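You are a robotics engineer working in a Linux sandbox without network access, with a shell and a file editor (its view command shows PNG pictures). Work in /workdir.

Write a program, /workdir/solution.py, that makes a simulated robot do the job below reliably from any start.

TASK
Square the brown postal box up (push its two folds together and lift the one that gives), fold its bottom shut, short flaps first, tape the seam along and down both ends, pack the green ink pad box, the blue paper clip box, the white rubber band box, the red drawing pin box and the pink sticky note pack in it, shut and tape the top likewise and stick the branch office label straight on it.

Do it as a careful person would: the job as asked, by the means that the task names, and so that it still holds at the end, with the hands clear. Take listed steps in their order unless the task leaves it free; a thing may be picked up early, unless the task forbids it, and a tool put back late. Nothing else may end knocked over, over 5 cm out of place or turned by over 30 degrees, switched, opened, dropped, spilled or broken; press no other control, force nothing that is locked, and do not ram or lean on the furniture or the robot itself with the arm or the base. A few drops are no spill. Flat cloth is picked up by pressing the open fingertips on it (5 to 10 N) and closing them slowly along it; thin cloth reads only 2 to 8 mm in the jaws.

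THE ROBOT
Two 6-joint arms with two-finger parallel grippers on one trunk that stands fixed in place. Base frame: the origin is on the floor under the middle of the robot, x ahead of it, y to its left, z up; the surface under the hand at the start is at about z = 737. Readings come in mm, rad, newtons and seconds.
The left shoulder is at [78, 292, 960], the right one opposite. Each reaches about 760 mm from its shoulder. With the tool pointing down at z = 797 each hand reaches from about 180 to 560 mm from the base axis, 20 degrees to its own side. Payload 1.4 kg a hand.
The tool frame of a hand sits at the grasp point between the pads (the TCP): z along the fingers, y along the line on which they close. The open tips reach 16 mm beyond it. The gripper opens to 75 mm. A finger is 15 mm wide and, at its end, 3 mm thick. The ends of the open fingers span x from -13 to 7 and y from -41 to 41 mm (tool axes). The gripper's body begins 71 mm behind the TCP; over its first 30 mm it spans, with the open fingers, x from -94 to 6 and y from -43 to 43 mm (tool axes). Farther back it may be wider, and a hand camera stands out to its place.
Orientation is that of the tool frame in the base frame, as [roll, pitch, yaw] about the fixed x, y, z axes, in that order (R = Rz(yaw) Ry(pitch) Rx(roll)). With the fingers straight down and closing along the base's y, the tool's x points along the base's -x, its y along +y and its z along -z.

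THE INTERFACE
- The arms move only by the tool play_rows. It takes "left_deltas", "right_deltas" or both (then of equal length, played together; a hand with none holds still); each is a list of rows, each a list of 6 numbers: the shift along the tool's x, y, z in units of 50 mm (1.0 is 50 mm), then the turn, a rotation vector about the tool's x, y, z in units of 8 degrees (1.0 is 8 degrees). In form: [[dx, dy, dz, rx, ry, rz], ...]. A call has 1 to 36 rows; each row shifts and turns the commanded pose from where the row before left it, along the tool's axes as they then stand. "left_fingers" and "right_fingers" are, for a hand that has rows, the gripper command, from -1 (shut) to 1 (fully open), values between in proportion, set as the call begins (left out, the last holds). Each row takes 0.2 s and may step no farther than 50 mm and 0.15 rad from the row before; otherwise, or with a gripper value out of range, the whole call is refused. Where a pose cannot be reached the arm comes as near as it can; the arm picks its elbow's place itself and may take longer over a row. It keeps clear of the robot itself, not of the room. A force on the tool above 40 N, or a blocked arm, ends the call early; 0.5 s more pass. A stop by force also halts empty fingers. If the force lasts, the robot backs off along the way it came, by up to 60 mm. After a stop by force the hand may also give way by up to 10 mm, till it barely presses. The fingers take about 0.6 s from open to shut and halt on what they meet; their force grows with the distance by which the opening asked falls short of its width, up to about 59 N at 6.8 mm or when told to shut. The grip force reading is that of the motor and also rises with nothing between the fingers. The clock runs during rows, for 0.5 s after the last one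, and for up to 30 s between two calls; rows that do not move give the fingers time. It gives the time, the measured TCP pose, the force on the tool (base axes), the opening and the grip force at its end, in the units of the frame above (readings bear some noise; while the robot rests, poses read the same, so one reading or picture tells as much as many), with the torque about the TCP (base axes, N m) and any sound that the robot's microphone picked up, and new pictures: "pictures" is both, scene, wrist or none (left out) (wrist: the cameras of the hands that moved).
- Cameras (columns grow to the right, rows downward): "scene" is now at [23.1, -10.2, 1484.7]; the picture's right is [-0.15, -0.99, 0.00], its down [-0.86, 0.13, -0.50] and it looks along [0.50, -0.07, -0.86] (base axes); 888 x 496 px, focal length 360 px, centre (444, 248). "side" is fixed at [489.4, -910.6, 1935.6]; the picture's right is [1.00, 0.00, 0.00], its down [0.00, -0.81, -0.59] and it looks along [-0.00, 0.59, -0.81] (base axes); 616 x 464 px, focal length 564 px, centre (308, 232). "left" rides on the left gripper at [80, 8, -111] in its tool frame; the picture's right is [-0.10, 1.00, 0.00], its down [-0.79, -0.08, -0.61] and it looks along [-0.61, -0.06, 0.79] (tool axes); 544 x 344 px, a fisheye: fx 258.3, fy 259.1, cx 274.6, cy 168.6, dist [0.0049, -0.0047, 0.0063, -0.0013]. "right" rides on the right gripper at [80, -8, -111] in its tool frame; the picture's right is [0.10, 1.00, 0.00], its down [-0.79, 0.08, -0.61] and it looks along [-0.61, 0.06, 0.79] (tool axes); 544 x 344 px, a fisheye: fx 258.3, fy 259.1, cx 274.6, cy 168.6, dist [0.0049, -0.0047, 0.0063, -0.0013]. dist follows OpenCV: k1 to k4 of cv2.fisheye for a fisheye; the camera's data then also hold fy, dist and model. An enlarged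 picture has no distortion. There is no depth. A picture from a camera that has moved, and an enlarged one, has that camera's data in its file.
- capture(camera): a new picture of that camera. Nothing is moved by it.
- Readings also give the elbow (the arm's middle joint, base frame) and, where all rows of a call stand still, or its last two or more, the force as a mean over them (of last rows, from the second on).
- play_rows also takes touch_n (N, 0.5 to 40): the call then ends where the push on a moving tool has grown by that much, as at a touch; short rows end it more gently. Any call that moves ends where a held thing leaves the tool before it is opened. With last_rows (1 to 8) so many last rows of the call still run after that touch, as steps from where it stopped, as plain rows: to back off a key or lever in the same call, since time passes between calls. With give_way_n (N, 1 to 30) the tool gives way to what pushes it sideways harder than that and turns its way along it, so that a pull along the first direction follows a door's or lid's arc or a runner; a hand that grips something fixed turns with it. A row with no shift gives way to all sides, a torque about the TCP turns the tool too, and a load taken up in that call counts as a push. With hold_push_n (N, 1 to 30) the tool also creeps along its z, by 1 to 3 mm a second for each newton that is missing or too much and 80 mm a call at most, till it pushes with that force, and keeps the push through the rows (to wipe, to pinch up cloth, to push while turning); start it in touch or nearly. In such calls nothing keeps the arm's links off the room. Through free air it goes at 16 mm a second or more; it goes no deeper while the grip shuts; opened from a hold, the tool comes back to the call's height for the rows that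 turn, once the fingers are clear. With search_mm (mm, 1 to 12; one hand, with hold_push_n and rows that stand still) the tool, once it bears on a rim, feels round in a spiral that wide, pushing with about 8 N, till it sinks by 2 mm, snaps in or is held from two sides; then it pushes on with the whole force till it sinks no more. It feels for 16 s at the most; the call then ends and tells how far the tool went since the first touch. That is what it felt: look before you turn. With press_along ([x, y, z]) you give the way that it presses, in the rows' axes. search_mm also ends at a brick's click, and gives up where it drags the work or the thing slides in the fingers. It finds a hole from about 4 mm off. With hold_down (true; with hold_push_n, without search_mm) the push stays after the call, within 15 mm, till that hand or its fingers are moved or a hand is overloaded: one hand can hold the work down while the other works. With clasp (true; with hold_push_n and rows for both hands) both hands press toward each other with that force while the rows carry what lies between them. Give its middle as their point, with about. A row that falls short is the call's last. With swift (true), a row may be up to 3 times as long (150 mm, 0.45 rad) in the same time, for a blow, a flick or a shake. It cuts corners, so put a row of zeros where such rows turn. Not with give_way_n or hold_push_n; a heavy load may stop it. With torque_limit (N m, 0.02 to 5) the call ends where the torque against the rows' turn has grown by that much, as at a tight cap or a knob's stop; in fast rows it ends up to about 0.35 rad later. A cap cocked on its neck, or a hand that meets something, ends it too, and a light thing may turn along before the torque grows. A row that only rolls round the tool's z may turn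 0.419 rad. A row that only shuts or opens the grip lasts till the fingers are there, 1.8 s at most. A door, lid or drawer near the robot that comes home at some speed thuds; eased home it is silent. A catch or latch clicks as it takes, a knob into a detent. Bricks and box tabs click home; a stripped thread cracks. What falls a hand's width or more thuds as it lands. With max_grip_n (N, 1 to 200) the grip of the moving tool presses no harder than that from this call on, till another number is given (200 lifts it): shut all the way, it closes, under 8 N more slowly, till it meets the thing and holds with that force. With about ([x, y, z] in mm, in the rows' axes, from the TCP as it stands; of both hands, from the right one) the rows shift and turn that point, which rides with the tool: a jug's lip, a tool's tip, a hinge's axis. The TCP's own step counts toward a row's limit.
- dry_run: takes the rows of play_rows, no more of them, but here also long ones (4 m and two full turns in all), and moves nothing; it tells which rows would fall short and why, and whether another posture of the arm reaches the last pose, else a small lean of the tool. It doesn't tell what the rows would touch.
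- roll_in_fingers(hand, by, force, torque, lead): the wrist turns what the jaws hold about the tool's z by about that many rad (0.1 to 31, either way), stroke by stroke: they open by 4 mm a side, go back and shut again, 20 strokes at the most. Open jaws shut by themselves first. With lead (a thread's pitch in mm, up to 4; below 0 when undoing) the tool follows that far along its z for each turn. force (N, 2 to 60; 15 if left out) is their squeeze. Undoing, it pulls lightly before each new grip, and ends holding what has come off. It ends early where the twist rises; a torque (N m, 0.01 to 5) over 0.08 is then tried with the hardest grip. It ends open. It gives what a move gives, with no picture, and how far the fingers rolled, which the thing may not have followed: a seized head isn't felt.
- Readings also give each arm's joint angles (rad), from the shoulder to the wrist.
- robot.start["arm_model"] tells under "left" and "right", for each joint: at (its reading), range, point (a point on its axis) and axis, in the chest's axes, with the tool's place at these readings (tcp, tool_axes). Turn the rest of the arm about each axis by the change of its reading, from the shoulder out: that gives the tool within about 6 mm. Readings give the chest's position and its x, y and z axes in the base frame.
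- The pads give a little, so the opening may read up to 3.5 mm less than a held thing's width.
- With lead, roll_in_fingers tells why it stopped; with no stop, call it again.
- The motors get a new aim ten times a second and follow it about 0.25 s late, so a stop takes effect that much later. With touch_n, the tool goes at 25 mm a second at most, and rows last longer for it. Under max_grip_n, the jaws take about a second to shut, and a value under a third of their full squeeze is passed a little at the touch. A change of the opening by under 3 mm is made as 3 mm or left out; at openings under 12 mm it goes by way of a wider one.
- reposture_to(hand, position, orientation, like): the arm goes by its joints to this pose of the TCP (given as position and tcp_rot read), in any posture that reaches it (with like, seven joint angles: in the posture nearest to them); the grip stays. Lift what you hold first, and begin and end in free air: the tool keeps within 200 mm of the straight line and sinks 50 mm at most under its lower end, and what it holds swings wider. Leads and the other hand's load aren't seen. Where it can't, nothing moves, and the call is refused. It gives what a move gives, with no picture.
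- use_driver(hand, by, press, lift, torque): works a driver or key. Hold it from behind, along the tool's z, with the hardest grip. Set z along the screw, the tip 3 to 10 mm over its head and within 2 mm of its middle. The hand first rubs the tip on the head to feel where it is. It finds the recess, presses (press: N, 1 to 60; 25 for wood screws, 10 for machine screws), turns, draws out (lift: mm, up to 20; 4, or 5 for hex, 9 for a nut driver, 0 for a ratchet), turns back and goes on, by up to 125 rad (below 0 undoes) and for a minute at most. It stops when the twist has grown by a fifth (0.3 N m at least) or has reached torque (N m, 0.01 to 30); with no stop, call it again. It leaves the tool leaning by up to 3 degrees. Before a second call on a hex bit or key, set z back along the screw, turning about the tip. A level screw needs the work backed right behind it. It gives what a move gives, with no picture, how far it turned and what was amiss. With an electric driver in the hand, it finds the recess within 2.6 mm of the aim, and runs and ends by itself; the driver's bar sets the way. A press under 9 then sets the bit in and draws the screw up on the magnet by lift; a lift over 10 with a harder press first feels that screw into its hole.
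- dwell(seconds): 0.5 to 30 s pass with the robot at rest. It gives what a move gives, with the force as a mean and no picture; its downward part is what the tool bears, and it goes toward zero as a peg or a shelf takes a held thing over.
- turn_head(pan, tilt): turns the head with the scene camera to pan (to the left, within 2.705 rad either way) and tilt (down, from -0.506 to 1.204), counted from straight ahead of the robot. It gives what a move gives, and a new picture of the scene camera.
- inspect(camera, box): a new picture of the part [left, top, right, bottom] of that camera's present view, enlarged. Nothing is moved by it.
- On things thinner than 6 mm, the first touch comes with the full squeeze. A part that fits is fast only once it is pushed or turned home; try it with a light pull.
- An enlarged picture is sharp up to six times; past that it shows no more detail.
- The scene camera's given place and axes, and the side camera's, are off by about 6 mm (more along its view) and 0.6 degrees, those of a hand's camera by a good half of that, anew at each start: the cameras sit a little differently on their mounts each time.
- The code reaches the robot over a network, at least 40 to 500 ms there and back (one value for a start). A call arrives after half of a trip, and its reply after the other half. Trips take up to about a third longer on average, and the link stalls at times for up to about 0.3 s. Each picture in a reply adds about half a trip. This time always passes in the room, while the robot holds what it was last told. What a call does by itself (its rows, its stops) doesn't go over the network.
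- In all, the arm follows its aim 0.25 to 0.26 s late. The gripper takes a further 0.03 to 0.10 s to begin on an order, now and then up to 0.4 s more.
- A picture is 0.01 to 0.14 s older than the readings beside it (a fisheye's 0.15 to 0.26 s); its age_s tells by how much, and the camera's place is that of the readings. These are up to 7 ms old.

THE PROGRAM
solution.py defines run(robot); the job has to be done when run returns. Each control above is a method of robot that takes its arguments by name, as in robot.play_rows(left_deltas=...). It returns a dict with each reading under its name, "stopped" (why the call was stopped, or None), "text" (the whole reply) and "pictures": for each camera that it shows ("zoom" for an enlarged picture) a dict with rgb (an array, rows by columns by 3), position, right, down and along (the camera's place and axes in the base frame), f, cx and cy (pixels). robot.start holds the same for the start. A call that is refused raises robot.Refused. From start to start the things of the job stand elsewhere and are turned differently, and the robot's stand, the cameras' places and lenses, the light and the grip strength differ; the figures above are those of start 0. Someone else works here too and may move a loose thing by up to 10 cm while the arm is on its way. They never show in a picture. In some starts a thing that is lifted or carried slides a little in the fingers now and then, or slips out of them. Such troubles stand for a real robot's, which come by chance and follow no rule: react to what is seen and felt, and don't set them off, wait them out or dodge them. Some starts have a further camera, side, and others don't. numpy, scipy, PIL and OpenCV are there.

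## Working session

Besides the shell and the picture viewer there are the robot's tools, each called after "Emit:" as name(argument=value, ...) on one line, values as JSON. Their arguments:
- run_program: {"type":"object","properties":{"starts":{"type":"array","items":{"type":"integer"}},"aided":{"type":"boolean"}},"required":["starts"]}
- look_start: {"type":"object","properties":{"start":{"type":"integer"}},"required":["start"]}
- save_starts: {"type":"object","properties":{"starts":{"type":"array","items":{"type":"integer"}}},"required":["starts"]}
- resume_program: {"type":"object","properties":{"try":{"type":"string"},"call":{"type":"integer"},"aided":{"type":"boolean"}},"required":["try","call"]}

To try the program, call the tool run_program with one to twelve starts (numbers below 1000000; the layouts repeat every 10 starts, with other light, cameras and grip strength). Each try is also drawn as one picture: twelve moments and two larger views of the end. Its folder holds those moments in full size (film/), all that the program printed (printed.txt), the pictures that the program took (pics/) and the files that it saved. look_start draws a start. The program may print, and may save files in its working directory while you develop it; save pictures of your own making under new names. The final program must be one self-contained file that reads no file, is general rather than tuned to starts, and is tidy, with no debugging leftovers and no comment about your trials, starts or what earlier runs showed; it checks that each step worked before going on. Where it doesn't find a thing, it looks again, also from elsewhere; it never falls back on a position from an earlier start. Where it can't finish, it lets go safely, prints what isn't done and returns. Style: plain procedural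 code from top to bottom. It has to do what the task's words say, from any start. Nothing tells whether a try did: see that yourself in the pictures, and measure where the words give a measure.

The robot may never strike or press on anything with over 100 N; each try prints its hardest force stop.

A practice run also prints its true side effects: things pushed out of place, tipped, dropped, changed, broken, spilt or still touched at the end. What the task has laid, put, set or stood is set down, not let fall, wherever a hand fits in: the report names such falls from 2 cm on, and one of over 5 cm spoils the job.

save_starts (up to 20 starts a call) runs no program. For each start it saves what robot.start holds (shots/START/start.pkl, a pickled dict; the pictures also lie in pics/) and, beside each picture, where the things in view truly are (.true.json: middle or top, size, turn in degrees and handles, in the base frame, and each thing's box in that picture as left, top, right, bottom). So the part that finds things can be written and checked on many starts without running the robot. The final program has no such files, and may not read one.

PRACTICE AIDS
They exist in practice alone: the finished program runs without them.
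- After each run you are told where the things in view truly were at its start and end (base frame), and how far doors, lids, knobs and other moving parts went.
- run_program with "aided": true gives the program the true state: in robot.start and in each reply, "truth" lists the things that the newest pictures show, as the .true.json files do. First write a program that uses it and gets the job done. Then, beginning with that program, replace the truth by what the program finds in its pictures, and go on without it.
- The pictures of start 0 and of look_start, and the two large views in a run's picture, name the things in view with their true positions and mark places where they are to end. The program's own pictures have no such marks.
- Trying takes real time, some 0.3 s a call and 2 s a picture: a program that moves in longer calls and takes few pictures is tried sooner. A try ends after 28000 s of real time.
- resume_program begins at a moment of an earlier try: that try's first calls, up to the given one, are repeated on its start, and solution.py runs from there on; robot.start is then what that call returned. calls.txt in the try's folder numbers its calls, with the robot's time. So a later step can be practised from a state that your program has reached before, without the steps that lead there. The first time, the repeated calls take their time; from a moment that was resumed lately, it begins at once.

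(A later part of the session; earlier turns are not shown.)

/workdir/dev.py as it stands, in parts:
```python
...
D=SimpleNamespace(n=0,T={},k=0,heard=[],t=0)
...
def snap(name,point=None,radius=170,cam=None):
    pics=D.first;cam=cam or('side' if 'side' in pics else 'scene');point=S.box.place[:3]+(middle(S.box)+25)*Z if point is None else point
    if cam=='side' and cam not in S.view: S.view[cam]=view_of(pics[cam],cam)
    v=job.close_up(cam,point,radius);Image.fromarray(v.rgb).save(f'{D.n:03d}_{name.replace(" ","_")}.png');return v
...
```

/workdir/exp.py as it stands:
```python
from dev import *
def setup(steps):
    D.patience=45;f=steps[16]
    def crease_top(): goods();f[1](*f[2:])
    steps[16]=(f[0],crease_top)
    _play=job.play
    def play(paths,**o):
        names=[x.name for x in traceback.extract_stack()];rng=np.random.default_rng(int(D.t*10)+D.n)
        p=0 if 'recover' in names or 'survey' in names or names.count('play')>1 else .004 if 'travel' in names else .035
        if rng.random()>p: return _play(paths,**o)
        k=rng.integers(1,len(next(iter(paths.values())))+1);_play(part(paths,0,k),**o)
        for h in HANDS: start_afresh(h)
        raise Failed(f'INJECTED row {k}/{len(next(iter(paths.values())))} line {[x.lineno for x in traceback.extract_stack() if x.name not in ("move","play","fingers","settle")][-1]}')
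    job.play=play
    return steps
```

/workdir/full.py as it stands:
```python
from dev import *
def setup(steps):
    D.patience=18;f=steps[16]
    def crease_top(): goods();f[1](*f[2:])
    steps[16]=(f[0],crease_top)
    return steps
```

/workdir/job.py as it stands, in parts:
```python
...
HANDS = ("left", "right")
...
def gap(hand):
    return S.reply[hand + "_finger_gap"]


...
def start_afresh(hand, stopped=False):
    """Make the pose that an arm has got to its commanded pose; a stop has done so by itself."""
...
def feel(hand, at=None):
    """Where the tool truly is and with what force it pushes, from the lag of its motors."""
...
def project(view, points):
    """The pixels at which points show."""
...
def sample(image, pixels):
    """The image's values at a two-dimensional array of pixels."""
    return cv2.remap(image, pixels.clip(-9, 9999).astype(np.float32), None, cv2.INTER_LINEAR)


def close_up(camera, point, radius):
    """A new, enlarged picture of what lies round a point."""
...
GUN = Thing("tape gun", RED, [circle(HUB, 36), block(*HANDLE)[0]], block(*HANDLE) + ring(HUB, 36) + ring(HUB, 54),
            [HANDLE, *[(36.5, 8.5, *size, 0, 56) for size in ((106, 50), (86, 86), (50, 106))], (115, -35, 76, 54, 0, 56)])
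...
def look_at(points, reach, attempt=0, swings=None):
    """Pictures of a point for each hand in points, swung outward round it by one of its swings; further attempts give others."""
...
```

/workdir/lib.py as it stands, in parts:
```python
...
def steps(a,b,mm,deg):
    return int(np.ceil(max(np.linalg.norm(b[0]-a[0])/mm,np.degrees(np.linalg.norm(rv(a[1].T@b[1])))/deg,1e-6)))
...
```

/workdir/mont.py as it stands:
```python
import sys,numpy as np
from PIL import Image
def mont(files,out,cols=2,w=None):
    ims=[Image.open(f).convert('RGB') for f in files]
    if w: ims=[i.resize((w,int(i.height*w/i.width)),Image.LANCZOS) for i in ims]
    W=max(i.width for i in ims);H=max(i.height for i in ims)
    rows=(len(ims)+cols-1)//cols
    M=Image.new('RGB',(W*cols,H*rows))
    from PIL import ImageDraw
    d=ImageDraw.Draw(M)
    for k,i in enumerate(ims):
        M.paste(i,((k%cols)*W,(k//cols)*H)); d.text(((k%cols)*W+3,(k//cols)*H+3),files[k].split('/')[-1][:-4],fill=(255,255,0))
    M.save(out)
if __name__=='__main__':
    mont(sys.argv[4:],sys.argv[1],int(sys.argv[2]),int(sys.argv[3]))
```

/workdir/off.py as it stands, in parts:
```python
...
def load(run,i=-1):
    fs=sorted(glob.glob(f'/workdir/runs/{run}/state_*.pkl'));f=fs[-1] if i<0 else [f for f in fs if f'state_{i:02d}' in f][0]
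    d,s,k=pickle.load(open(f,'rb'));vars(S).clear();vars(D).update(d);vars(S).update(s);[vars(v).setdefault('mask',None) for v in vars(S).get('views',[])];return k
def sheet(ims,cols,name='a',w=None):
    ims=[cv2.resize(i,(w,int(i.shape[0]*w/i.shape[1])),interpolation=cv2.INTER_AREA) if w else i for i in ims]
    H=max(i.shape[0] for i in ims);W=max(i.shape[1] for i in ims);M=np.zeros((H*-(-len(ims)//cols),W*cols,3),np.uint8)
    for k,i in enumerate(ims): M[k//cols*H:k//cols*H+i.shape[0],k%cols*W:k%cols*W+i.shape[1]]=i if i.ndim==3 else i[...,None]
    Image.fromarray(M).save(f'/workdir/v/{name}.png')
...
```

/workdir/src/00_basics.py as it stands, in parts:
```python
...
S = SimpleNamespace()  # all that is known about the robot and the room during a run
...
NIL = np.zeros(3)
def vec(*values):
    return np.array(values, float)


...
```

```bash
cd /workdir && ls runs/128_start173/film | tail -4; python3 mont.py v/a.png 3 620 runs/128_start173/531_trouble.png runs/128_start173/film/11_*.png $(ls runs/128_start173/pics/*right.png | tail -2); grep -n "" runs/128_start173/calls.txt | sed -n 526,536p | cut -c1-200; grep -h "held thing left the tool" runs/1[012]*/out.txt runs/1[012]*/printed.txt 2>/dev/null | grep Trouble | sed 's/; the comm.*//' | sed 's/in row [0-9]*//' | sort | uniq -c; ls -d runs/1[012]* | wc -l
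```

```text
08_1075s.png
09_1259s.png
10_1562s.png
11_1743s.png
526:526 1569.3 s inspect
527:527 1572.6 s play_rows
528:528 1574.5 s play_rows
529:529 1577.1 s play_rows
530:530 1584.1 s play_rows
531:531 1585.0 s inspect
532:532 1586.8 s play_rows
533:533 1588.2 s play_rows
534:534 1593.3 s play_rows
535:535 1594.2 s inspect
536:536 1598.3 s play_rows
      3 Trouble with laying the label on: stopped  (right hand): the held thing left the tool
      2 Trouble with packing thing 1 of 5: stopped  (left hand): the held thing left the tool
      2 Trouble with packing thing 3 of 5: stopped  (left hand): the held thing left the tool
      3 Trouble with packing thing 5 of 5: stopped  (left hand): the held thing left the tool
      1 Trouble with taping the bottom: stopped  (right hand): the held thing left the tool
      2 Trouble with taping the top: stopped  (right hand): the held thing left the tool
109
```

View /workdir/v/a.png

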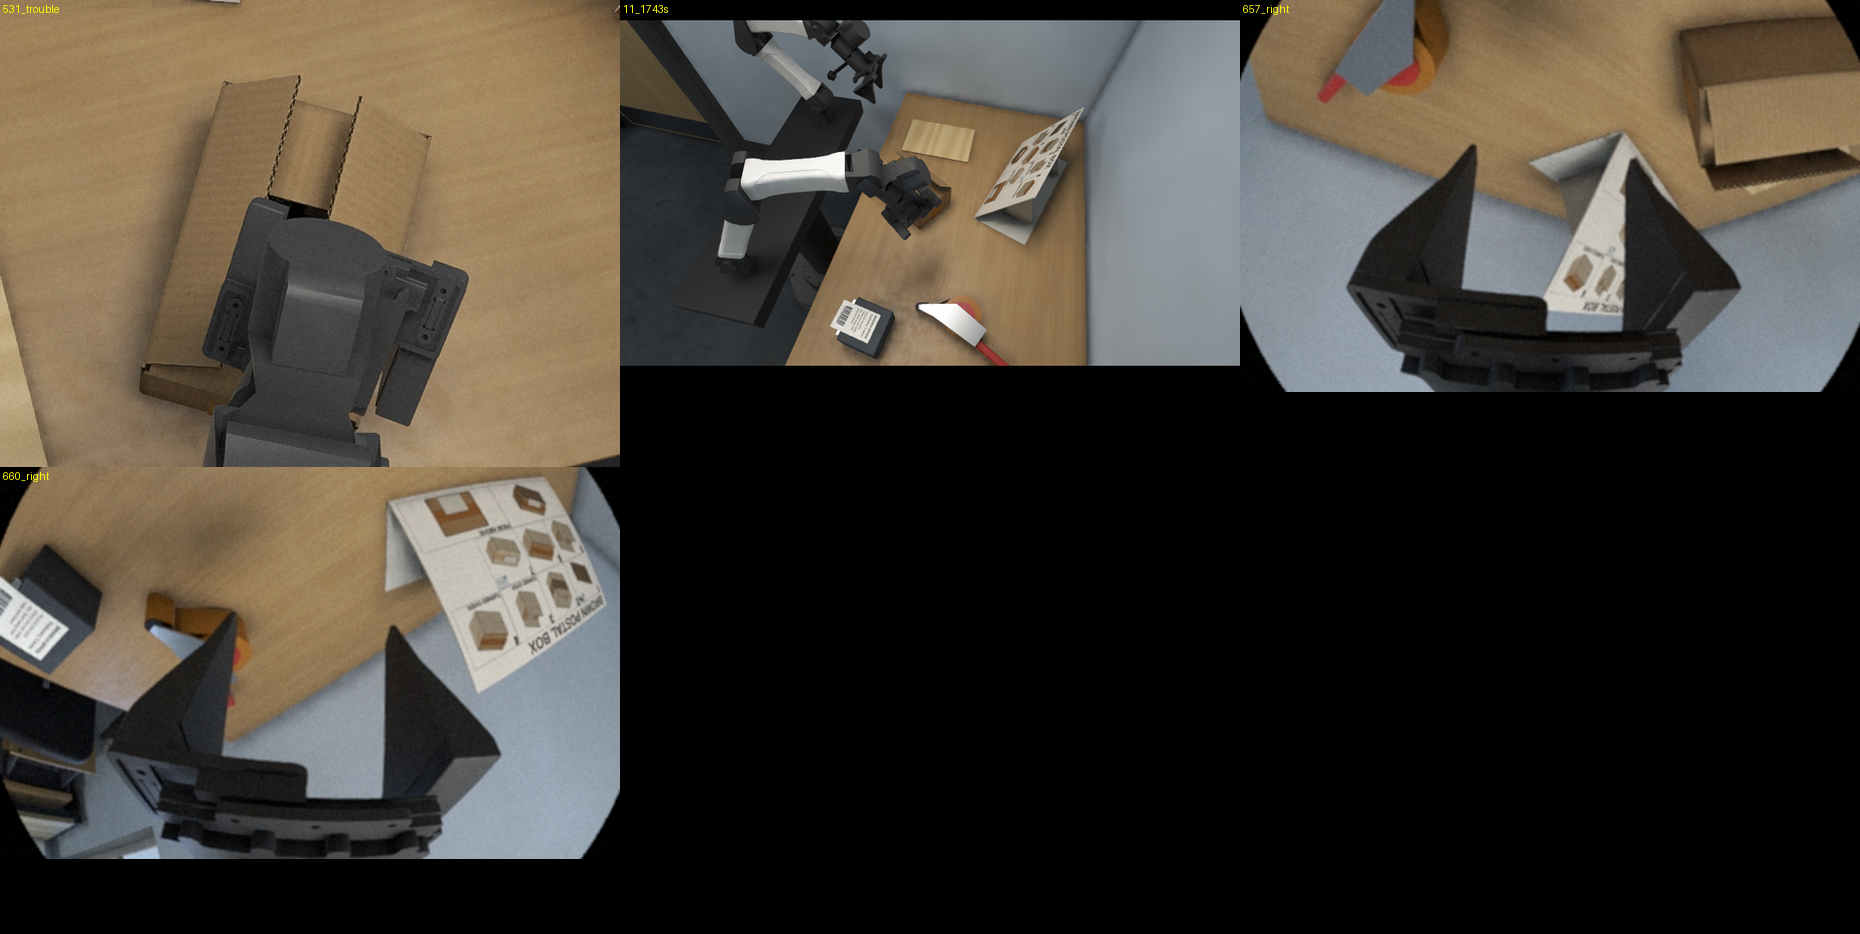

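```bash
cd /workdir && for f in $(grep -l "Trouble with \(laying\|taping\|putting\).*held thing left" runs/*/out.txt runs/*/printed.txt 2>/dev/null); do echo "$f: $(grep -A1 'Trouble with \(laying\|taping\|putting\).*held thing left' $f | sed 's/: the held.*//' | tr '\n' ' ' | cut -c1-170) | $(grep 'GAVE\|== end\|ENOUGH\|Not done\|parcel' $f | tail -1 | cut -c1-60)"; done; cat src/20_motion.py | sed -n 1,200p
```

```text
runs/105_start101/out.txt: Trouble with taping the top: stopped in row 7 (right hand) 457   in tape_seam move play  | == end call 547 t 1399.8
runs/110_start120/out.txt: Trouble with taping the bottom: stopped in row 30 (right hand) 161   in tape_seam lay_strip travel play  | GAVE UP
runs/115_start130/out.txt: Trouble with laying the label on: stopped in row 6 (right hand) 471   in lay_label take_label move play  | == end call 516 t 1331.3
runs/122_start153/out.txt: Trouble with laying the label on: stopped in row 4 (right hand) 489   in lay_label take_label fingers play  | == end call 536 t 1522.4
runs/128_start173/out.txt: Trouble with taping the top: stopped in row 28 (right hand) 530   in tape_seam use_gun lay_strip look_from travel play play  | GAVE UP
runs/117_start141/printed.txt: Trouble with laying the label on: stopped in row 15 (right hand) The parcel is packed, taped and labelled.  | The parcel is packed, taped and labelled.
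# ---------------------------------------------------------------- moving and feeling

# What a hand carries and by which grip: its weight and, in the tool's frame, its centre and the balls that cover it.
Load = namedtuple("Load", "thing grip weight centre balls")
NOTHING = Load(None, None, 0, NIL, np.zeros((0, 4)))


def read_pose(hand):
    return vec(*S.reply[hand + "_position"]), Rotation.from_euler("xyz", S.reply[hand + "_tcp_rot"]).as_matrix()


def read_joints(hand):
    return joints_for(hand, [Aim(*read_pose(hand), at=NIL)], NO_ERROR)[0][0]


def gap(hand):
    return S.reply[hand + "_finger_gap"]


def true_joints(hand, effort=0):
    arm, q = S.arm[hand], read_joints(hand)
    return q + arm.error[0] + sag(hand, q, arm.heading, effort + load_torques(hand, posture(hand, q)))


def take_over(hand):
    """Carry on from where the arm stands, whatever it was meant to do."""
    arm = S.arm[hand]
    arm.q = true_joints(hand)
    now = posture(hand, arm.q)
    arm.aim = Aim(now.p, now.R, at=NIL)


def start_afresh(hand, stopped=False):
    """Make the pose that an arm has got to its commanded pose; a stop has done so by itself."""
    S.arm[hand].sent = Aim(*read_pose(hand), at=NIL)
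    if not stopped:
        with contextlib.suppress(S.robot.Refused):
            S.reply = S.robot.reposture_to(hand=hand, position=S.reply[hand + "_position"], orientation=S.reply[hand + "_tcp_rot"])
    take_over(hand)


def feel(hand, at=None):
    """Where the tool truly is and with what force it pushes, from the lag of its motors."""
    arm = S.arm[hand]
    at = arm.aim.at if at is None else at
    now = posture(hand, true_joints(hand))
    lag = joints_for(hand, [arm.sent], NO_ERROR)[0][0] - read_joints(hand)
    lag -= 0.8 * FRICTION * arm.heading.clip(-1, 1) + SOFTNESS * load_torques(hand, now)
    levers = torques(now, now.p + now.R @ at, np.eye(3)).T
    rows = np.vstack([levers * (SOFTNESS / FRICTION)[:, None], np.eye(3) / 20])
    force = np.linalg.lstsq(rows, np.r_[lag / FRICTION, NIL], rcond=None)[0]
    now = posture(hand, true_joints(hand, levers @ force))
    return Aim(now.p + now.R @ at, now.R, force, at)


def astray(*hands):
    """How far the hands are from their aims at the most."""
    return max(norm(feel(hand).p - S.arm[hand].aim.p) for hand in hands)


def gone_slack(hand):
    """Whether the motors bear next to nothing although they have been told to push."""
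    borne = norm(vec(*S.reply[hand + "_force"]))
    return borne < 5 and min(norm(S.arm[hand].aim.force), norm(feel(hand).force)) > borne + 9


def blend(a, b, count):
    """Even steps from the aim a to the aim b."""
    swing = turn_vector(a.R.T @ b.R)
    return [Aim(a.p + (b.p - a.p) * s, a.R @ turn(swing, s), a.force + (b.force - a.force) * s, a.at + (b.at - a.at) * s, b.gap)
            for s in np.arange(1, count + 1) / count]


def step_count(a, b, mm, deg):
    shift = norm(b.p - a.p - a.R @ (b.at - a.at))
    return int(np.ceil(max(shift / mm, norm(turn_vector(a.R.T @ b.R)) / deg, norm(b.force - a.force) / 4, 1e-6)))


def commands(hand, aims):
    """The poses to ask for so that the soft arm truly follows the aims and pushes as they say."""
    arm = S.arm[hand]
    q = joints_for(hand, aims)[0]
    headings = []
    for step in np.diff(q, axis=0, prepend=[arm.q]):
        arm.heading = arm.heading + (np.sign(step) - arm.heading) * np.minimum(1, abs(step) / 0.4)
        headings.append(arm.heading)
    arm.q, arm.aim = q[-1], aims[-1]
    poses = posture(hand, q)
    effort = torques(poses, np.array([a.p for a in aims]), np.array([a.force for a in aims])) + load_torques(hand, poses)
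    q = q - arm.error[0] - sag(hand, q, headings, effort) + FRICTION * headings + SOFTNESS * effort
    poses = posture(hand, np.clip(q, JOINT_MIN + 1.5, JOINT_MAX - 1.5), NO_ERROR)
    return [Aim(p, R, at=NIL) for p, R in zip(poses.p, poses.R)]


def play(paths, **options):
    """Send one aim a row for each hand in paths; the fingers are set as the first row begins."""
    rows, sources = {hand: [] for hand in paths}, []
    for index, goals in enumerate(zip(*[commands(hand, aims) for hand, aims in paths.items()])):
        count = max(step_count(S.arm[hand].sent, goal, 49, 8.4) for hand, goal in zip(paths, goals))
        sources += [index] * count
        for hand, goal in zip(paths, goals):
            for pose in blend(S.arm[hand].sent, goal, count):
                last, S.arm[hand].sent = S.arm[hand].sent, pose
                rows[hand].append(np.r_[(pose.p - last.p) @ last.R / 50, turn_vector(last.R.T @ pose.R) / 8].tolist())
    opening = any((aims[-1].gap or 0) > S.arm[hand].gap for hand, aims in paths.items())
    for hand, aims in paths.items():
        if aims[-1].gap is not None:
            S.arm[hand].gap = aims[-1].gap
            options[hand + "_fingers"] = float(aims[-1].gap / 37.5 - 1)
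    for first in range(0, len(sources), 36):
        S.reply = S.robot.play_rows(**{hand + "_deltas": rows[hand][first:first + 36] for hand in rows}, **options)
        S.heard += str(S.reply.get("heard") or "")
        stopped, text, meant = S.reply["stopped"], S.reply["text"], {hand: S.arm[hand].aim for hand in HANDS}
        lost = [hand for hand in HANDS if stopped or hand + " hand out of reach" in text or gone_slack(hand)]
        for hand in lost:
            start_afresh(hand, stopped and hand in paths)
        slip = re.search(r"row (\d+) \((\w+) hand\): the held thing left", stopped or "")
        if slip and not S.arm[slip[2]].load:  # a flap has merely come loose between the jaws
            whole = {hand: paths.get(hand, [meant[hand]] * (sources[-1] + 1)) for hand in HANDS}
            return play(part(whole, sources[min(first + int(slip[1]), len(sources)) - 1]), **options)
        if opening and not stopped and "short by 0.0 mm" in text and len(sources) <= 36:  # the wrist was under strain
            return play({hand: paths.get(hand, [meant[hand]])[-1:] for hand in HANDS}, **options)
        if lost:
            raise Failed(stopped) if stopped else Strayed("an arm did not follow its aim")


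def move(paths, mm=25, deg=6, rest=1, **options):
    """Go straight through lists of aims, one for each hand; the hands pass their n-th aims together."""
    last, calls = {hand: S.arm[hand].aim for hand in paths}, []
    for index in range(max(map(len, paths.values()))):
        goals = {hand: aims[min(index, len(aims) - 1)] for hand, aims in paths.items()}
        count = max(step_count(last[hand], goals[hand], mm, deg) for hand in paths)
        if not calls or any(goals[hand].gap != last[hand].gap for hand in paths):
            calls.append({hand: [] for hand in paths})
        for hand in paths:
            calls[-1][hand] += blend(last[hand], goals[hand], count)
        last = goals
    for call in calls:
        play({hand: aims + aims[-1:] * rest for hand, aims in call.items()}, **options)


def fingers(hand, opening, rows=3, **options):
    play({hand: [opened(S.arm[hand].aim, opening)] * rows}, **options)


def settle(*hands, within=1.2):
    """Nudge joints that friction has left short, till the free tools are where they are meant to be."""
    for _ in range(3):
        astray = []
        for hand in hands:
            arm, q = S.arm[hand], true_joints(hand)
            if norm(posture(hand, q).p - posture(hand, arm.q).p) > within:
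                short = arm.q - q
                lead = np.sign(short) * np.maximum(np.sign(short) * (arm.heading + short / FRICTION), 0.7)
                arm.heading = np.where(abs(short) > 0.07, np.clip(lead, -2.5, 2.5), arm.heading)
                astray.append(hand)
        if not astray:
            return
        play({hand: [S.arm[hand].aim] * 2 for hand in astray})
```

```bash
cd /workdir && python3 mont.py v/a.png 2 800 runs/110_start120/film/11_*.png runs/105_start103/film/11_*.png runs/110_start123/film/11_*.png runs/107_start103/film/11_*.png; grep -A6 "held thing left" runs/110_start120/out.txt | cut -c1-150 | head -12; grep -B8 -m1 "Trouble with laying" runs/110_start123/out.txt | cut -c1-170;  grep -B5 -m1 "Trouble with laying" runs/105_start103/out.txt | cut -c1-170; cat src/30_plan.py
```

```text
161 STOPPED stopped in row 30 (right hand): the held thing left the tool; the commanded pose is now the measured one
Trouble with taping the bottom: stopped in row 30 (right hand): the held thing left the tool; the commanded pose is now the measured one.
161   in tape_seam lay_strip travel play
162 trouble [-6.2  2.5  1.3] yaw-0.3 w=89 bb=39 fb=52 lb=87 rb=87 | 
   find tape  [ 570.  -306.   743.7  -49. ] m 0.39 q 0.13
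   find tape  [ 569.2 -306.2  743.1  -47.7] m 0.44 q 0.13
Trouble with taping the bottom: the tape gun has been moved.
167   in tape_seam take_gun reach_for
   find tape  [ 468.5 -209.5  745.1   -0.5] m 0.69 q 0.28
== 23 lay_label call 493 t 1451.8
   find branc [ 409.3 -366.9  749.7  -10.3] m 0.80 q 0.39
   box [488  66  64  90  90  90  90  90] moved [5 7 0] q 0.32  498    true [-2.1  3.6  1.7] yaw-0.1 w=89 bb=90 fb=90 lb=89 bt=90 ft=90 lt=90 rt=90
   style ((42, 90), np.float64(33.999999999999986), np.float64(23.999999999999957), np.float64(-90.0))
   find branc [ 409.4 -365.6  746.7  -10.3] m 0.82 q 0.51
   stays [-2.9 -1.3  1.6  0.2] q 0.50
506 STOPPED stopped in row 2 (right hand): the force on the tool passed its limit at 47 N (the readings are from after the stop); the commanded pose is now the measured o
Trouble with laying the label on: stopped in row 2 (right hand): the force on the tool passed its limit at 47 N (the readings are from after the stop); the commanded pose
# ---------------------------------------------------------------- keeping clear of things

Solid = namedtuple("Solid", "centre R half")
# Balls (x, y, z, radius) that cover the gripper's body and camera, and one finger from its pad outward.
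HAND_BALLS = np.array([(x, y, -86, 27) for x in (-16, -72) for y in (-21, 21)]
                      + [(-44, 0, -122, 34), (10, 0, -126, 15), (38, 0, -126, 15), (64, 0, -126, 15), (89, 0, -123, 24)], float)
FINGER_BALLS = np.array([(3, 2, 12, 4.5), (-9, 2, 12, 4.5), (-2, 4, -8, 9), (-22, 4, -8, 8), (-4, 6, -32, 11), (-24, 6, -32, 11),
                         (-44, 5, -32, 9), (-6, 8, -58, 13), (-36, 8, -58, 13), (-68, 6, -58, 11)])


def cover(hand, q, gaps=None, load=None):
    """Balls that cover the arm, from its foot out to its load: their centres for each row of q, and their radii."""
    poses, load = posture(hand, q), load or S.arm[hand].load
    line = poses.pivots - 190 * Z * (np.arange(6) == 0)[:, None]
    centres, radii = [], []
    for joint, (count, radius) in enumerate(((3, 52), (4, 48), (5, 40), (2, 36))):
        along = np.arange(1, count + 1)[:, None] / count
        centres.append(line[:, joint, None] * (1 - along) + line[:, joint + 1, None] * along)
        radii += [radius] * count
    half_gaps = np.array([S.arm[hand].gap if gap is None else gap for gap in gaps or [None]])[:, None, None] / 2
    for balls, side in [(HAND_BALLS, 0), (FINGER_BALLS, 1), (FINGER_BALLS * vec(1, -1, 1, 1), -1)] + ([(load.balls, 0)] if load else []):
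        centres.append(poses.p[:, None] + (balls[:, :3] + side * half_gaps * Y) @ poses.R.transpose(0, 2, 1))
        radii += list(balls[:, 3])
    return np.concatenate(centres, 1), np.array(radii)


def distance(solid, points):
    beyond = abs((points - solid.centre) @ solid.R) - solid.half
    return norm(np.maximum(beyond, 0)) + np.minimum(np.maximum(np.maximum(beyond[..., 0], beyond[..., 1]), beyond[..., 2]), 0)


def room_round(points, ignored, radii=0):
    """The least room between balls and the things in the room."""
    centre, R, half = map(np.array, zip(*[solid for name in S.solids if name not in ignored for solid in S.solids[name]]))
    gaps = distance(Solid(centre[:, None], R, half[:, None]), points.reshape(-1, 3)).min(0)
    return (gaps.reshape(points.shape[:-1]) - radii).min(-1)


def between(a, a_radii, b, b_radii):
    """The room between two sets of balls, row by row."""
    squares = dot(a, a)[:, :, None] + dot(b, b)[:, None] - 2 * a @ b.transpose(0, 2, 1)
    return (np.sqrt(abs(squares)) - a_radii[:, None] - b_radii).min((1, 2))


def clearance(covers, touching=(), moving=HANDS):
    """The least room around the moving arms for each row of their covers."""
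    padded = [(centres, radii + np.where(radii > 35, 20, 7.5)) for centres, radii in covers.values()]  # most round the arms' links
    room = [between(*padded[0], *padded[1])] if len(covers) == 2 else []
    for hand in covers.keys() & moving:
        centres, radii = covers[hand]
        room.append(between(centres[:, :10], radii[:10], centres[:, 14:], radii[14:]))
        room.append(norm((centres[:, 13] - SHOULDER[hand])[:, :2]) - 70)  # right over the shoulder, the arm would swing round
        centres, radii = centres[:, 4:], radii[4:]
        room.append(room_round(centres, touching, radii))
        room.append((centres[..., 2] - radii).min(1) - S.table + 12 * ("table" in touching))
    return np.min(np.broadcast_arrays(*room), 0)


def room_beside(solid, paths):
    """The least room between a solid and an empty hand and its arm on their path."""
    (hand, aims), = paths.items()
    centres, radii = cover(hand, joints_for(hand, aims)[0], [aim.gap for aim in aims], NOTHING)
    return (distance(solid, centres) - radii)[:, 4:].min()


# Lists of aims by hand, and how easily the arms follow them: the least of their spare range (degrees) and room (mm).
Plan = namedtuple("Plan", "ease paths choice", defaults=(None,))


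def rate(paths, touching=(), choice=None, load=None):
    """The plan for these paths; load is what the right hand will carry by then."""
    covers, spare = {}, np.inf
    for hand, aims in paths.items():
        q, margin = joints_for(hand, aims)
        if margin.min() < -15:
            return Plan(margin.min(), paths, choice)
        asked = q + SOFTNESS * torques(posture(hand, q), np.array([aim.p for aim in aims]), np.array([aim.force for aim in aims]))
        spare = min(spare, margin.min(), (asked - JOINT_MIN).min() + 4, (JOINT_MAX - asked).min() + 4)
        if abs(asked - q).max() > 5:  # the robot refuses a pose that lies in its own body, even if the arm never gets there
            centres, radii = cover(hand, asked, load=NOTHING)
            spare = min(spare, (distance(S.solids["robot"][0], centres) - radii)[:, 4:].min())
        covers[hand] = cover(hand, q, [aim.gap for aim in aims], load if hand == "right" else None)
    return Plan(min(spare, clearance(covers, touching).min()), paths, choice)


def easiest(plans, enough=10):
    """The first of the plans that is easy enough, else the easiest one."""
    best = Plan(-np.inf, {})
    for plan in plans:
        best = plan if plan.ease > best.ease else best
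        if best.ease >= enough:
            break
    return best


def both(plan_for):
    """One plan out of those for either hand."""
    left, right = map(plan_for, HANDS)
    return Plan(min(left.ease, right.ease), {**left.paths, **right.paths}, right.choice)


def feasible(plan):
    print("   ease", repr(plan.ease) if hasattr(plan.ease, "why") else "%.0f" % plan.ease) if plan.ease < 5 else None  # DEV
    if plan.ease < -4:
        raise Failed("the arms have no room or reach for the next move")
    return plan


def part(paths, first, end=None):
    return {hand: aims[first:end] for hand, aims in paths.items()}


def starts(paths):
    return {hand: aims[0] for hand, aims in paths.items()}


def by_preference(*ranges):
    """All combinations of the values, those with early values first."""
    picks = sorted(itertools.product(*[range(len(values)) for values in ranges]), key=lambda pick: sum(i * i for i in pick))
    return [tuple(values[i] for values, i in zip(ranges, pick)) for pick in picks]


PACE = vec(4.5, 5, 6, 7, 7, 8)  # how far each joint goes in one row of a free move


def free_way(goals, pace, berth):
    """The hands' aims, row by row, on their way through free air to their goals, round whatever is in the way."""
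    start = np.array([S.arm[hand].q for hand in HANDS])
    end = np.array([joints_for(hand, [goals[hand]])[0][0] if hand in goals else S.arm[hand].q for hand in HANDS])
    moving = np.array([[hand in goals] for hand in HANDS])

    def rows_of(stops):
        legs = [np.linspace(a, b, int(np.ceil((abs(b - a) / PACE).max() / pace)) + 1)[1:] for a, b in zip(stops, stops[1:])]
        return np.concatenate([[stops[0]]] + legs)

    def shortfall(rows):
        rows = np.insert(rows, np.arange(1, len(rows)), (rows[1:] + rows[:-1]) / 2, 0)
        room = clearance({hand: cover(hand, rows[:, i], [goals.get(hand, S.arm[hand].aim).gap]) for i, hand in enumerate(HANDS)}, moving=goals)
        ramp = 2.0 * np.arange(len(rows)) - 2
        return (np.minimum(berth, np.minimum(room[0] + ramp, room[-1] + ramp[::-1])) - room).max()

    random, routes = S.random, [[start, end]]
    for spread in np.linspace(3, 35, 500):
        shares = np.sort(random.uniform(-0.2, 1.2, (2, 2, 1)), 0).clip(0, 1)[:random.integers(1, 3)]
        detours = start + (end - start) * shares + moving * spread * (random.normal(size=(len(shares), 2, 6)) * 0.6 - vec(0, 0.7, 0.3, 0, 0, 0))
        routes.append([start, *np.where(moving, np.clip(detours, JOINT_MIN + 8, JOINT_MAX - 8), start), end])
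    best, least = None, np.inf
    for rows in sorted(map(rows_of, routes), key=len):
        value = shortfall(rows)
        if value < least:
            best, least = rows, value
        if value <= 0:
            break
    if least > 15:
        raise Failed("there is no free way for the arms")
    poses = {hand: posture(hand, best[1:-1, HANDS.index(hand)]) for hand in goals}
    return {hand: [Aim(p, R, at=NIL) for p, R in zip(poses[hand].p, poses[hand].R)] + [goals[hand]] for hand in goals}


def travel(goals, rest=1, pace=1.0, **options):
    """Take the hands through free air to their goals."""
    for berth in (22, 45, 70):
        with contextlib.suppress(Strayed):
            play({hand: aims + aims[-1:] * rest for hand, aims in free_way(goals, pace, berth).items()}, **options)
            print("   astray", astray(*goals).round()) if astray(*goals) > 16 else None  # DEV
            if astray(*goals) < 35:
                return
            for hand in goals:
                start_afresh(hand)
    raise Failed("the arms did not get through")
```

View /workdir/v/a.png

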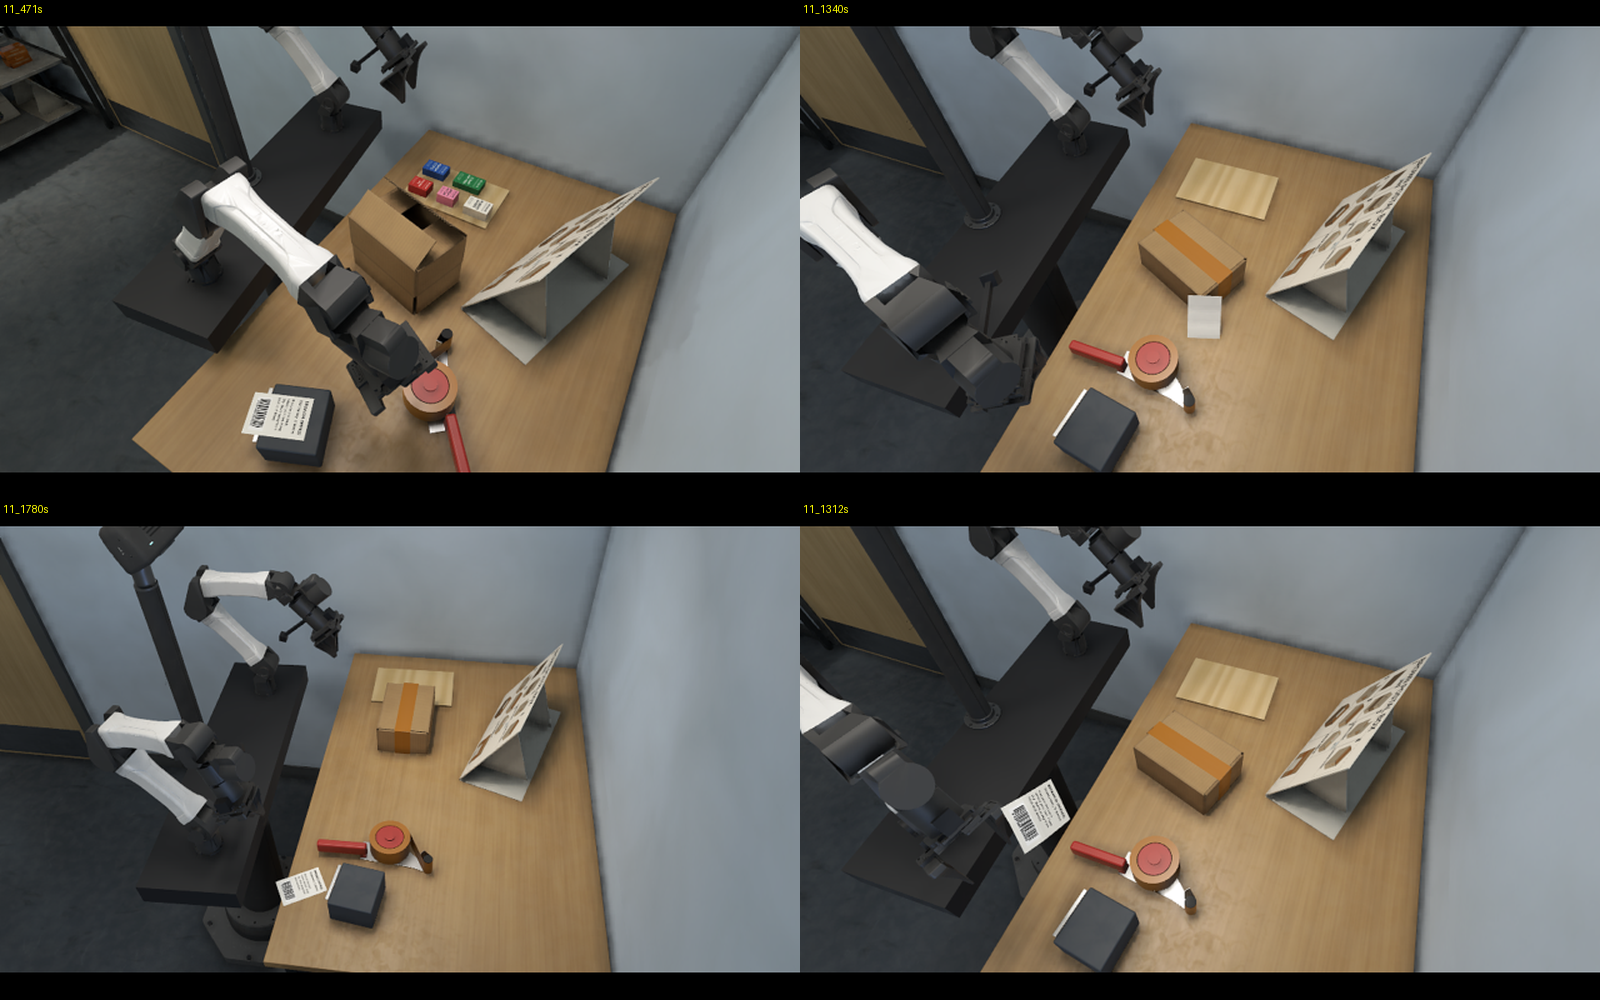

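```bash
cd /workdir && tail -8 runs/128_start173/calls.txt; cat src/00_basics.py | sed -n 14,93p; cat > flip.py <<'EOF'
from dev import *
STATE='128_start173/state_21*'
def setup(steps):
    D.patience=6;S.reply=S.robot.start
    for h in HANDS: start_afresh(h);S.arm[h].gap=gap(h)
    S.place[GUN.name]=np.r_[feel('right',NIL).p[:2],S.table,0];del S.solids[GUN.name];print(S.place[GUN.name])
    def look():
        S.looks=[]
        for a in range(3):
            p=vec(600,-400,S.table);S.looks.append(look_at({'right':p+40*Z},290,a)+[close_up('scene',p,240)])
        snap('gun',p,200);print(D.T['red tape gun'])
    return steps[:21]+[('look',look)]
EOF
cp flip.py exp.py
```

```text
598 1726.9 s inspect
599 1731.0 s play_rows
600 1731.9 s inspect
601 1736.7 s play_rows
602 1737.6 s inspect
603 1739.2 s inspect
604 1740.9 s play_rows
605 1742.3 s play_rows

S = SimpleNamespace()  # all that is known about the robot and the room during a run


def trace(name): pass  # DEV
def troubled(): pass  # DEV
class Failed(Exception):
    """A step of the job did not work."""


class Strayed(Failed):
    """An arm has left its path without meeting anything."""


# ---------------------------------------------------------------- geometry

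X, Y, Z = np.eye(3)
NIL = np.zeros(3)


def vec(*values):
    return np.array(values, float)


def cos(angle):
    return np.cos(np.radians(angle))


def sin(angle):
    return np.sin(np.radians(angle))


def atan2(y, x):
    return np.degrees(np.arctan2(y, x))


def wrap(angle, period=360):
    return (angle + period / 2) % period - period / 2


def dot(a, b):
    return np.einsum("...i,...i", a, b)


def norm(v):
    return np.sqrt(dot(v, v))


def unit(v):
    return v / (norm(v)[..., None] + 1e-12)


def level(azimuth):
    """The horizontal unit vector with this azimuth."""
    return np.stack([cos(azimuth), sin(azimuth), np.zeros(np.shape(azimuth))], -1)


def azimuth(v):
    return atan2(v[..., 1], v[..., 0])


def turn(axis, angle=1.0):
    """The rotation by angle about a unit axis, or by a rotation vector alone."""
    return Rotation.from_rotvec(np.radians(axis * angle)).as_matrix()


def turn_vector(R):
    return np.degrees(Rotation.from_matrix(R).as_rotvec())


def axes(z, x):
    """The frame with this z axis whose x axis is as near to x as it can be."""
    z = unit(z)
    x = unit(x - z * (x @ z))
    return np.stack([x, np.cross(z, x), z], -1)


def pointing(heading, dip, roll=0):
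    """A tool's axes with the fingers along a heading and dip; the camera is underneath, or rolled toward the left."""
    return turn(Z, heading) @ turn(Y, 90 + dip) @ turn(Z, roll)
```

Emit:
resume_program(try="128_start173", call=533, aided=true)

```text
start 173: the program ran to its end; ended at 1610 s after 9 calls; force stops 0; side effects: none; picture: runs/129_start173/film.png
truly, at the start (base frame, mm): green ink pad box middle [517.0, 435.0, 758.0], turned -92.0 degrees; brown postal box inside top [455.0, 153.0, 818.0], turned -102.0 degrees; blue paper clip box middle [407.0, 438.0, 760.0], turned -92.0 degrees; white rubber band box middle [582.0, 343.0, 762.0], turned -92.0 degrees; red drawing pin box middle [400.0, 348.0, 761.0], turned -92.0 degrees; pink sticky note pack middle [488.0, 345.0, 763.0], turned -92.0 degrees; branch office label middle [406.0, -366.0, 814.0], turned -100.0 degrees; brown postal box back bottom flap middle [381.0, 16.0, 750.0], turned to 0.0 degrees (shut 90.0, open 0.0); brown postal box right bottom flap middle [377.0, -19.0, 743.0], turned to -0.0 degrees (shut 90.0, open 0.0); brown postal box back wall middle [463.0, -2.0, 750.0], turned to 178.0 degrees (shut 90.0, open 0.0); brown postal box front bottom flap middle [412.0, 163.0, 741.0], turned to 0.0 degrees (shut 90.0, open 0.0); brown postal box left bottom flap middle [423.0, 196.0, 747.0], turned to 0.0 degrees (shut 90.0, open 0.0); brown postal box back top flap middle [545.0, -19.0, 750.0], turned to 0.0 degrees (shut 90.0, open 0.0); red tape gun middle [464.0, -211.0, 768.0], turned -3.0 degrees; brown postal box left wall middle [501.0, 179.0, 747.0], turned to 2.0 degrees (shut 90.0, open 0.0); brown postal box front top flap middle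 [576.0, 128.0, 741.0], turned to 0.0 degrees (shut 90.0, open 0.0)
truly, at the end (base frame, mm): brown postal box middle [494.0, 163.0, 787.0], turned -32.0 degrees; green ink pad box middle [520.0, 91.0, 787.0], turned -131.0 degrees; brown postal box inside top [454.0, 98.0, 747.0], turned -32.0 degrees; blue paper clip box middle [448.0, 61.0, 758.0], turned -116.0 degrees; white rubber band box middle [533.0, 93.0, 761.0], turned -128.0 degrees; red drawing pin box middle [463.0, 121.0, 758.0], turned -114.0 degrees; pink sticky note pack middle [509.0, 31.0, 762.0], turned -125.0 degrees; branch office label middle [406.0, -366.0, 814.0], turned -100.0 degrees; label feeder middle [432.0, -371.0, 777.0], turned -100.0 degrees; brown postal box left top flap middle [391.0, 137.0, 830.0], turned to 86.9 degrees (shut 90.0, open 0.0); brown postal box left wall middle [359.0, 157.0, 787.0], turned to 89.8 degrees (shut 90.0, open 0.0); brown postal box front top flap middle [481.0, 141.0, 860.0], turned to 42.1 degrees (shut 90.0, open 0.0); red tape gun middle [719.0, -265.0, 767.0], turned 158.0 degrees; brown postal box back top flap middle [428.0, 57.0, 857.0], turned to 50.4 degrees (shut 90.0, open 0.0); brown postal box left bottom flap middle [391.0, 137.0, 745.0], turned to 89.7 degrees (shut 90.0, open 0.0); goods board middle [494.0, 390.0, 743.0], turned -92.0 degrees
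truly, parts that move: brown postal box back bottom flap turns from 90 (shut) to 0 (open) degrees: 0 at the start, -7.2 to 90.3 on the way, 90 at the end; brown postal box right bottom flap turns from 90 (shut) to 0 (open) degrees: -0 at the start, -0 to 109.2 on the way, 89.7 at the end; brown postal box back wall turns from 90 (shut) to 0 (open) degrees: 178 at the start, 45 to 178 on the way, 90.2 at the end; brown postal box front bottom flap turns from 90 (shut) to 0 (open) degrees: 0 at the start, -0.5 to 90.3 on the way, 90 at the end; brown postal box left bottom flap turns from 90 (shut) to 0 (open) degrees: 0 at the start, 0 to 110.2 on the way, 89.7 at the end; brown postal box back top flap turns from 90 (shut) to 0 (open) degrees: 0 at the start, -3.2 to 90.3 on the way, 50.4 at the end; brown postal box left wall turns from 90 (shut) to 0 (open) degrees: 2 at the start, 2 to 135 on the way, 89.8 at the end; brown postal box front top flap turns from 90 (shut) to 0 (open) degrees: 0 at the start, -1 to 79.6 on the way, 42.1 at the end
```

```bash
cd /workdir && cat runs/129_start173/out.txt; cat > t.py <<'EOF'
from off import *
load('129_start173');print(S.table,S.table_top[:,0].round())
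ims=[]
for V in S.looks:
    for v in V:
        st=np.arange(-220,220,1.);g=vec(720,-265,S.table+57)-st[:,None,None]*Y+st[:,None]*X
        ims.append(sample(v.rgb,project(v,g)))
ims.append(cv2.resize(np.array(Image.open(glob.glob('runs/129_start173/*gun.png')[0])),(440,330)))
sheet(ims,4)
EOF
python3 t.py
```

```text
resumed /workdir/runs/128_start173/state_21_522_t1551.7.pkl
[668.8 -89.2 737.9   0. ]
== 21 look call 523 t 1590.6
{'name': 'red tape gun', 'centre': [720.0, -264.0, 767.0], 'size': [307.0, 125.0, 58.0], 'yaw': 158.0, 'tilt': 175, 'foot_top_z': [725.0, 809.0], 'handles': [[799.0, -316.0, 760.0]], 'n': 530}
== end call 528 t 1607.7
heard 178:r 180:rrr 185:rrr 186:rr 187:snap
737.8588107606506 [[ 923.  324.]
 [ 562.  463.]
 [ 478.  465.]
 [ 373.  467.]
 [ 323.  -79.]
 [ 312. -211.]
 [ 312. -231.]
 [ 345. -393.]
 [ 457. -413.]
 [ 838.  100.]]
```

View /workdir/v/a.png

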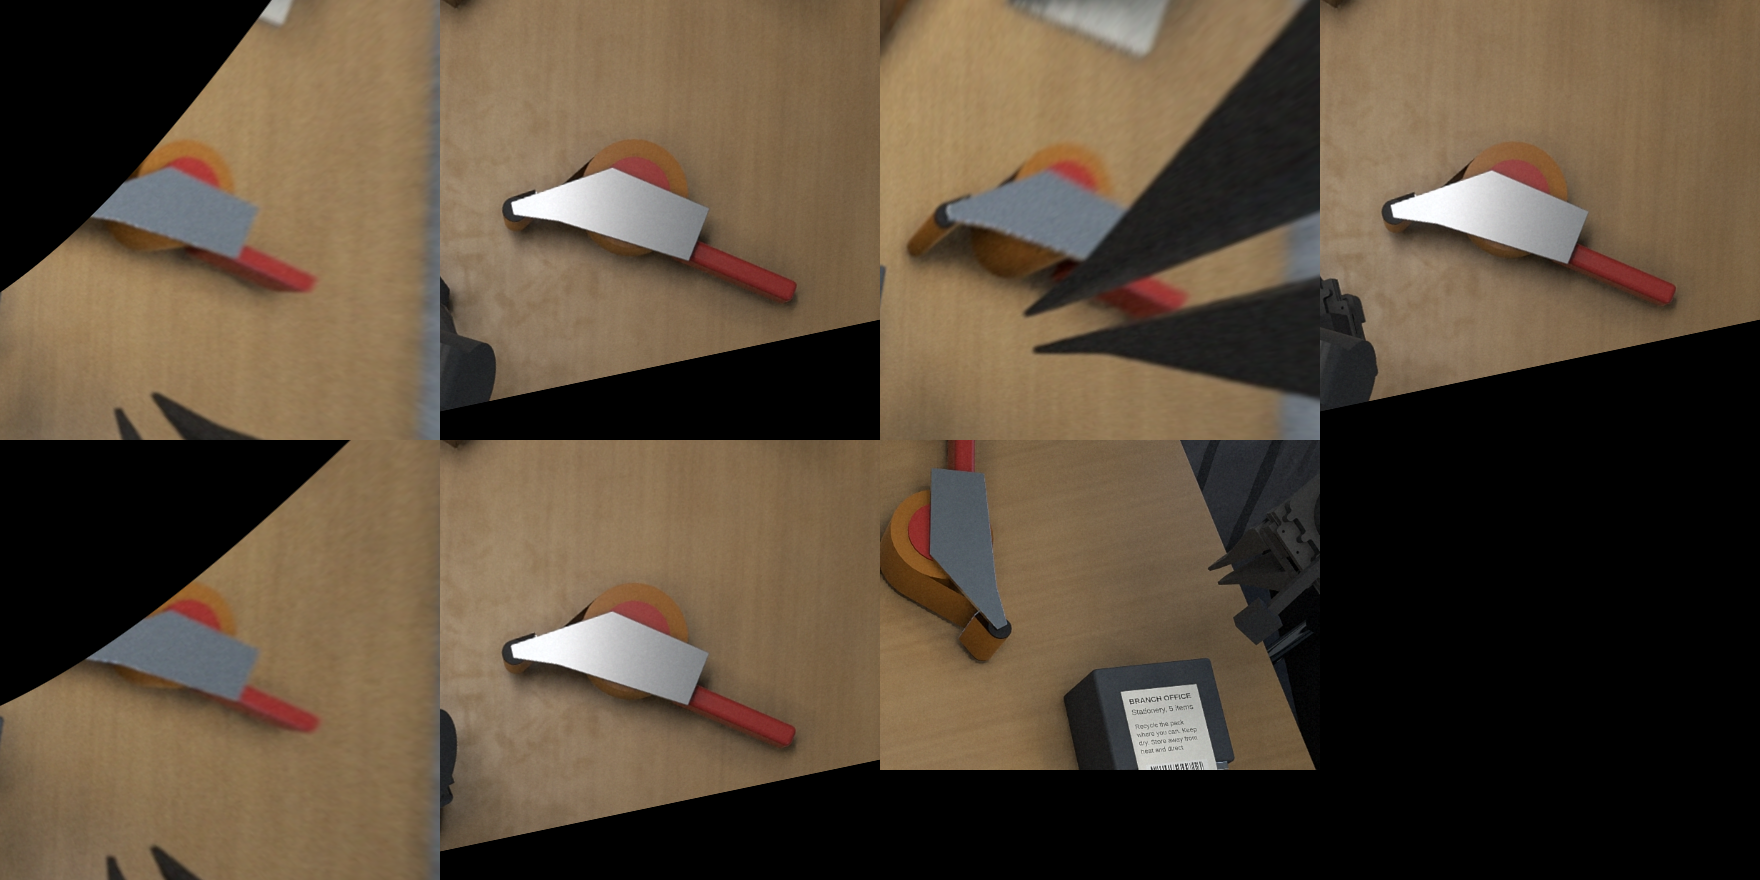

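```bash
cd /workdir && cp full.py exp.py
```

```text
(no output)
```

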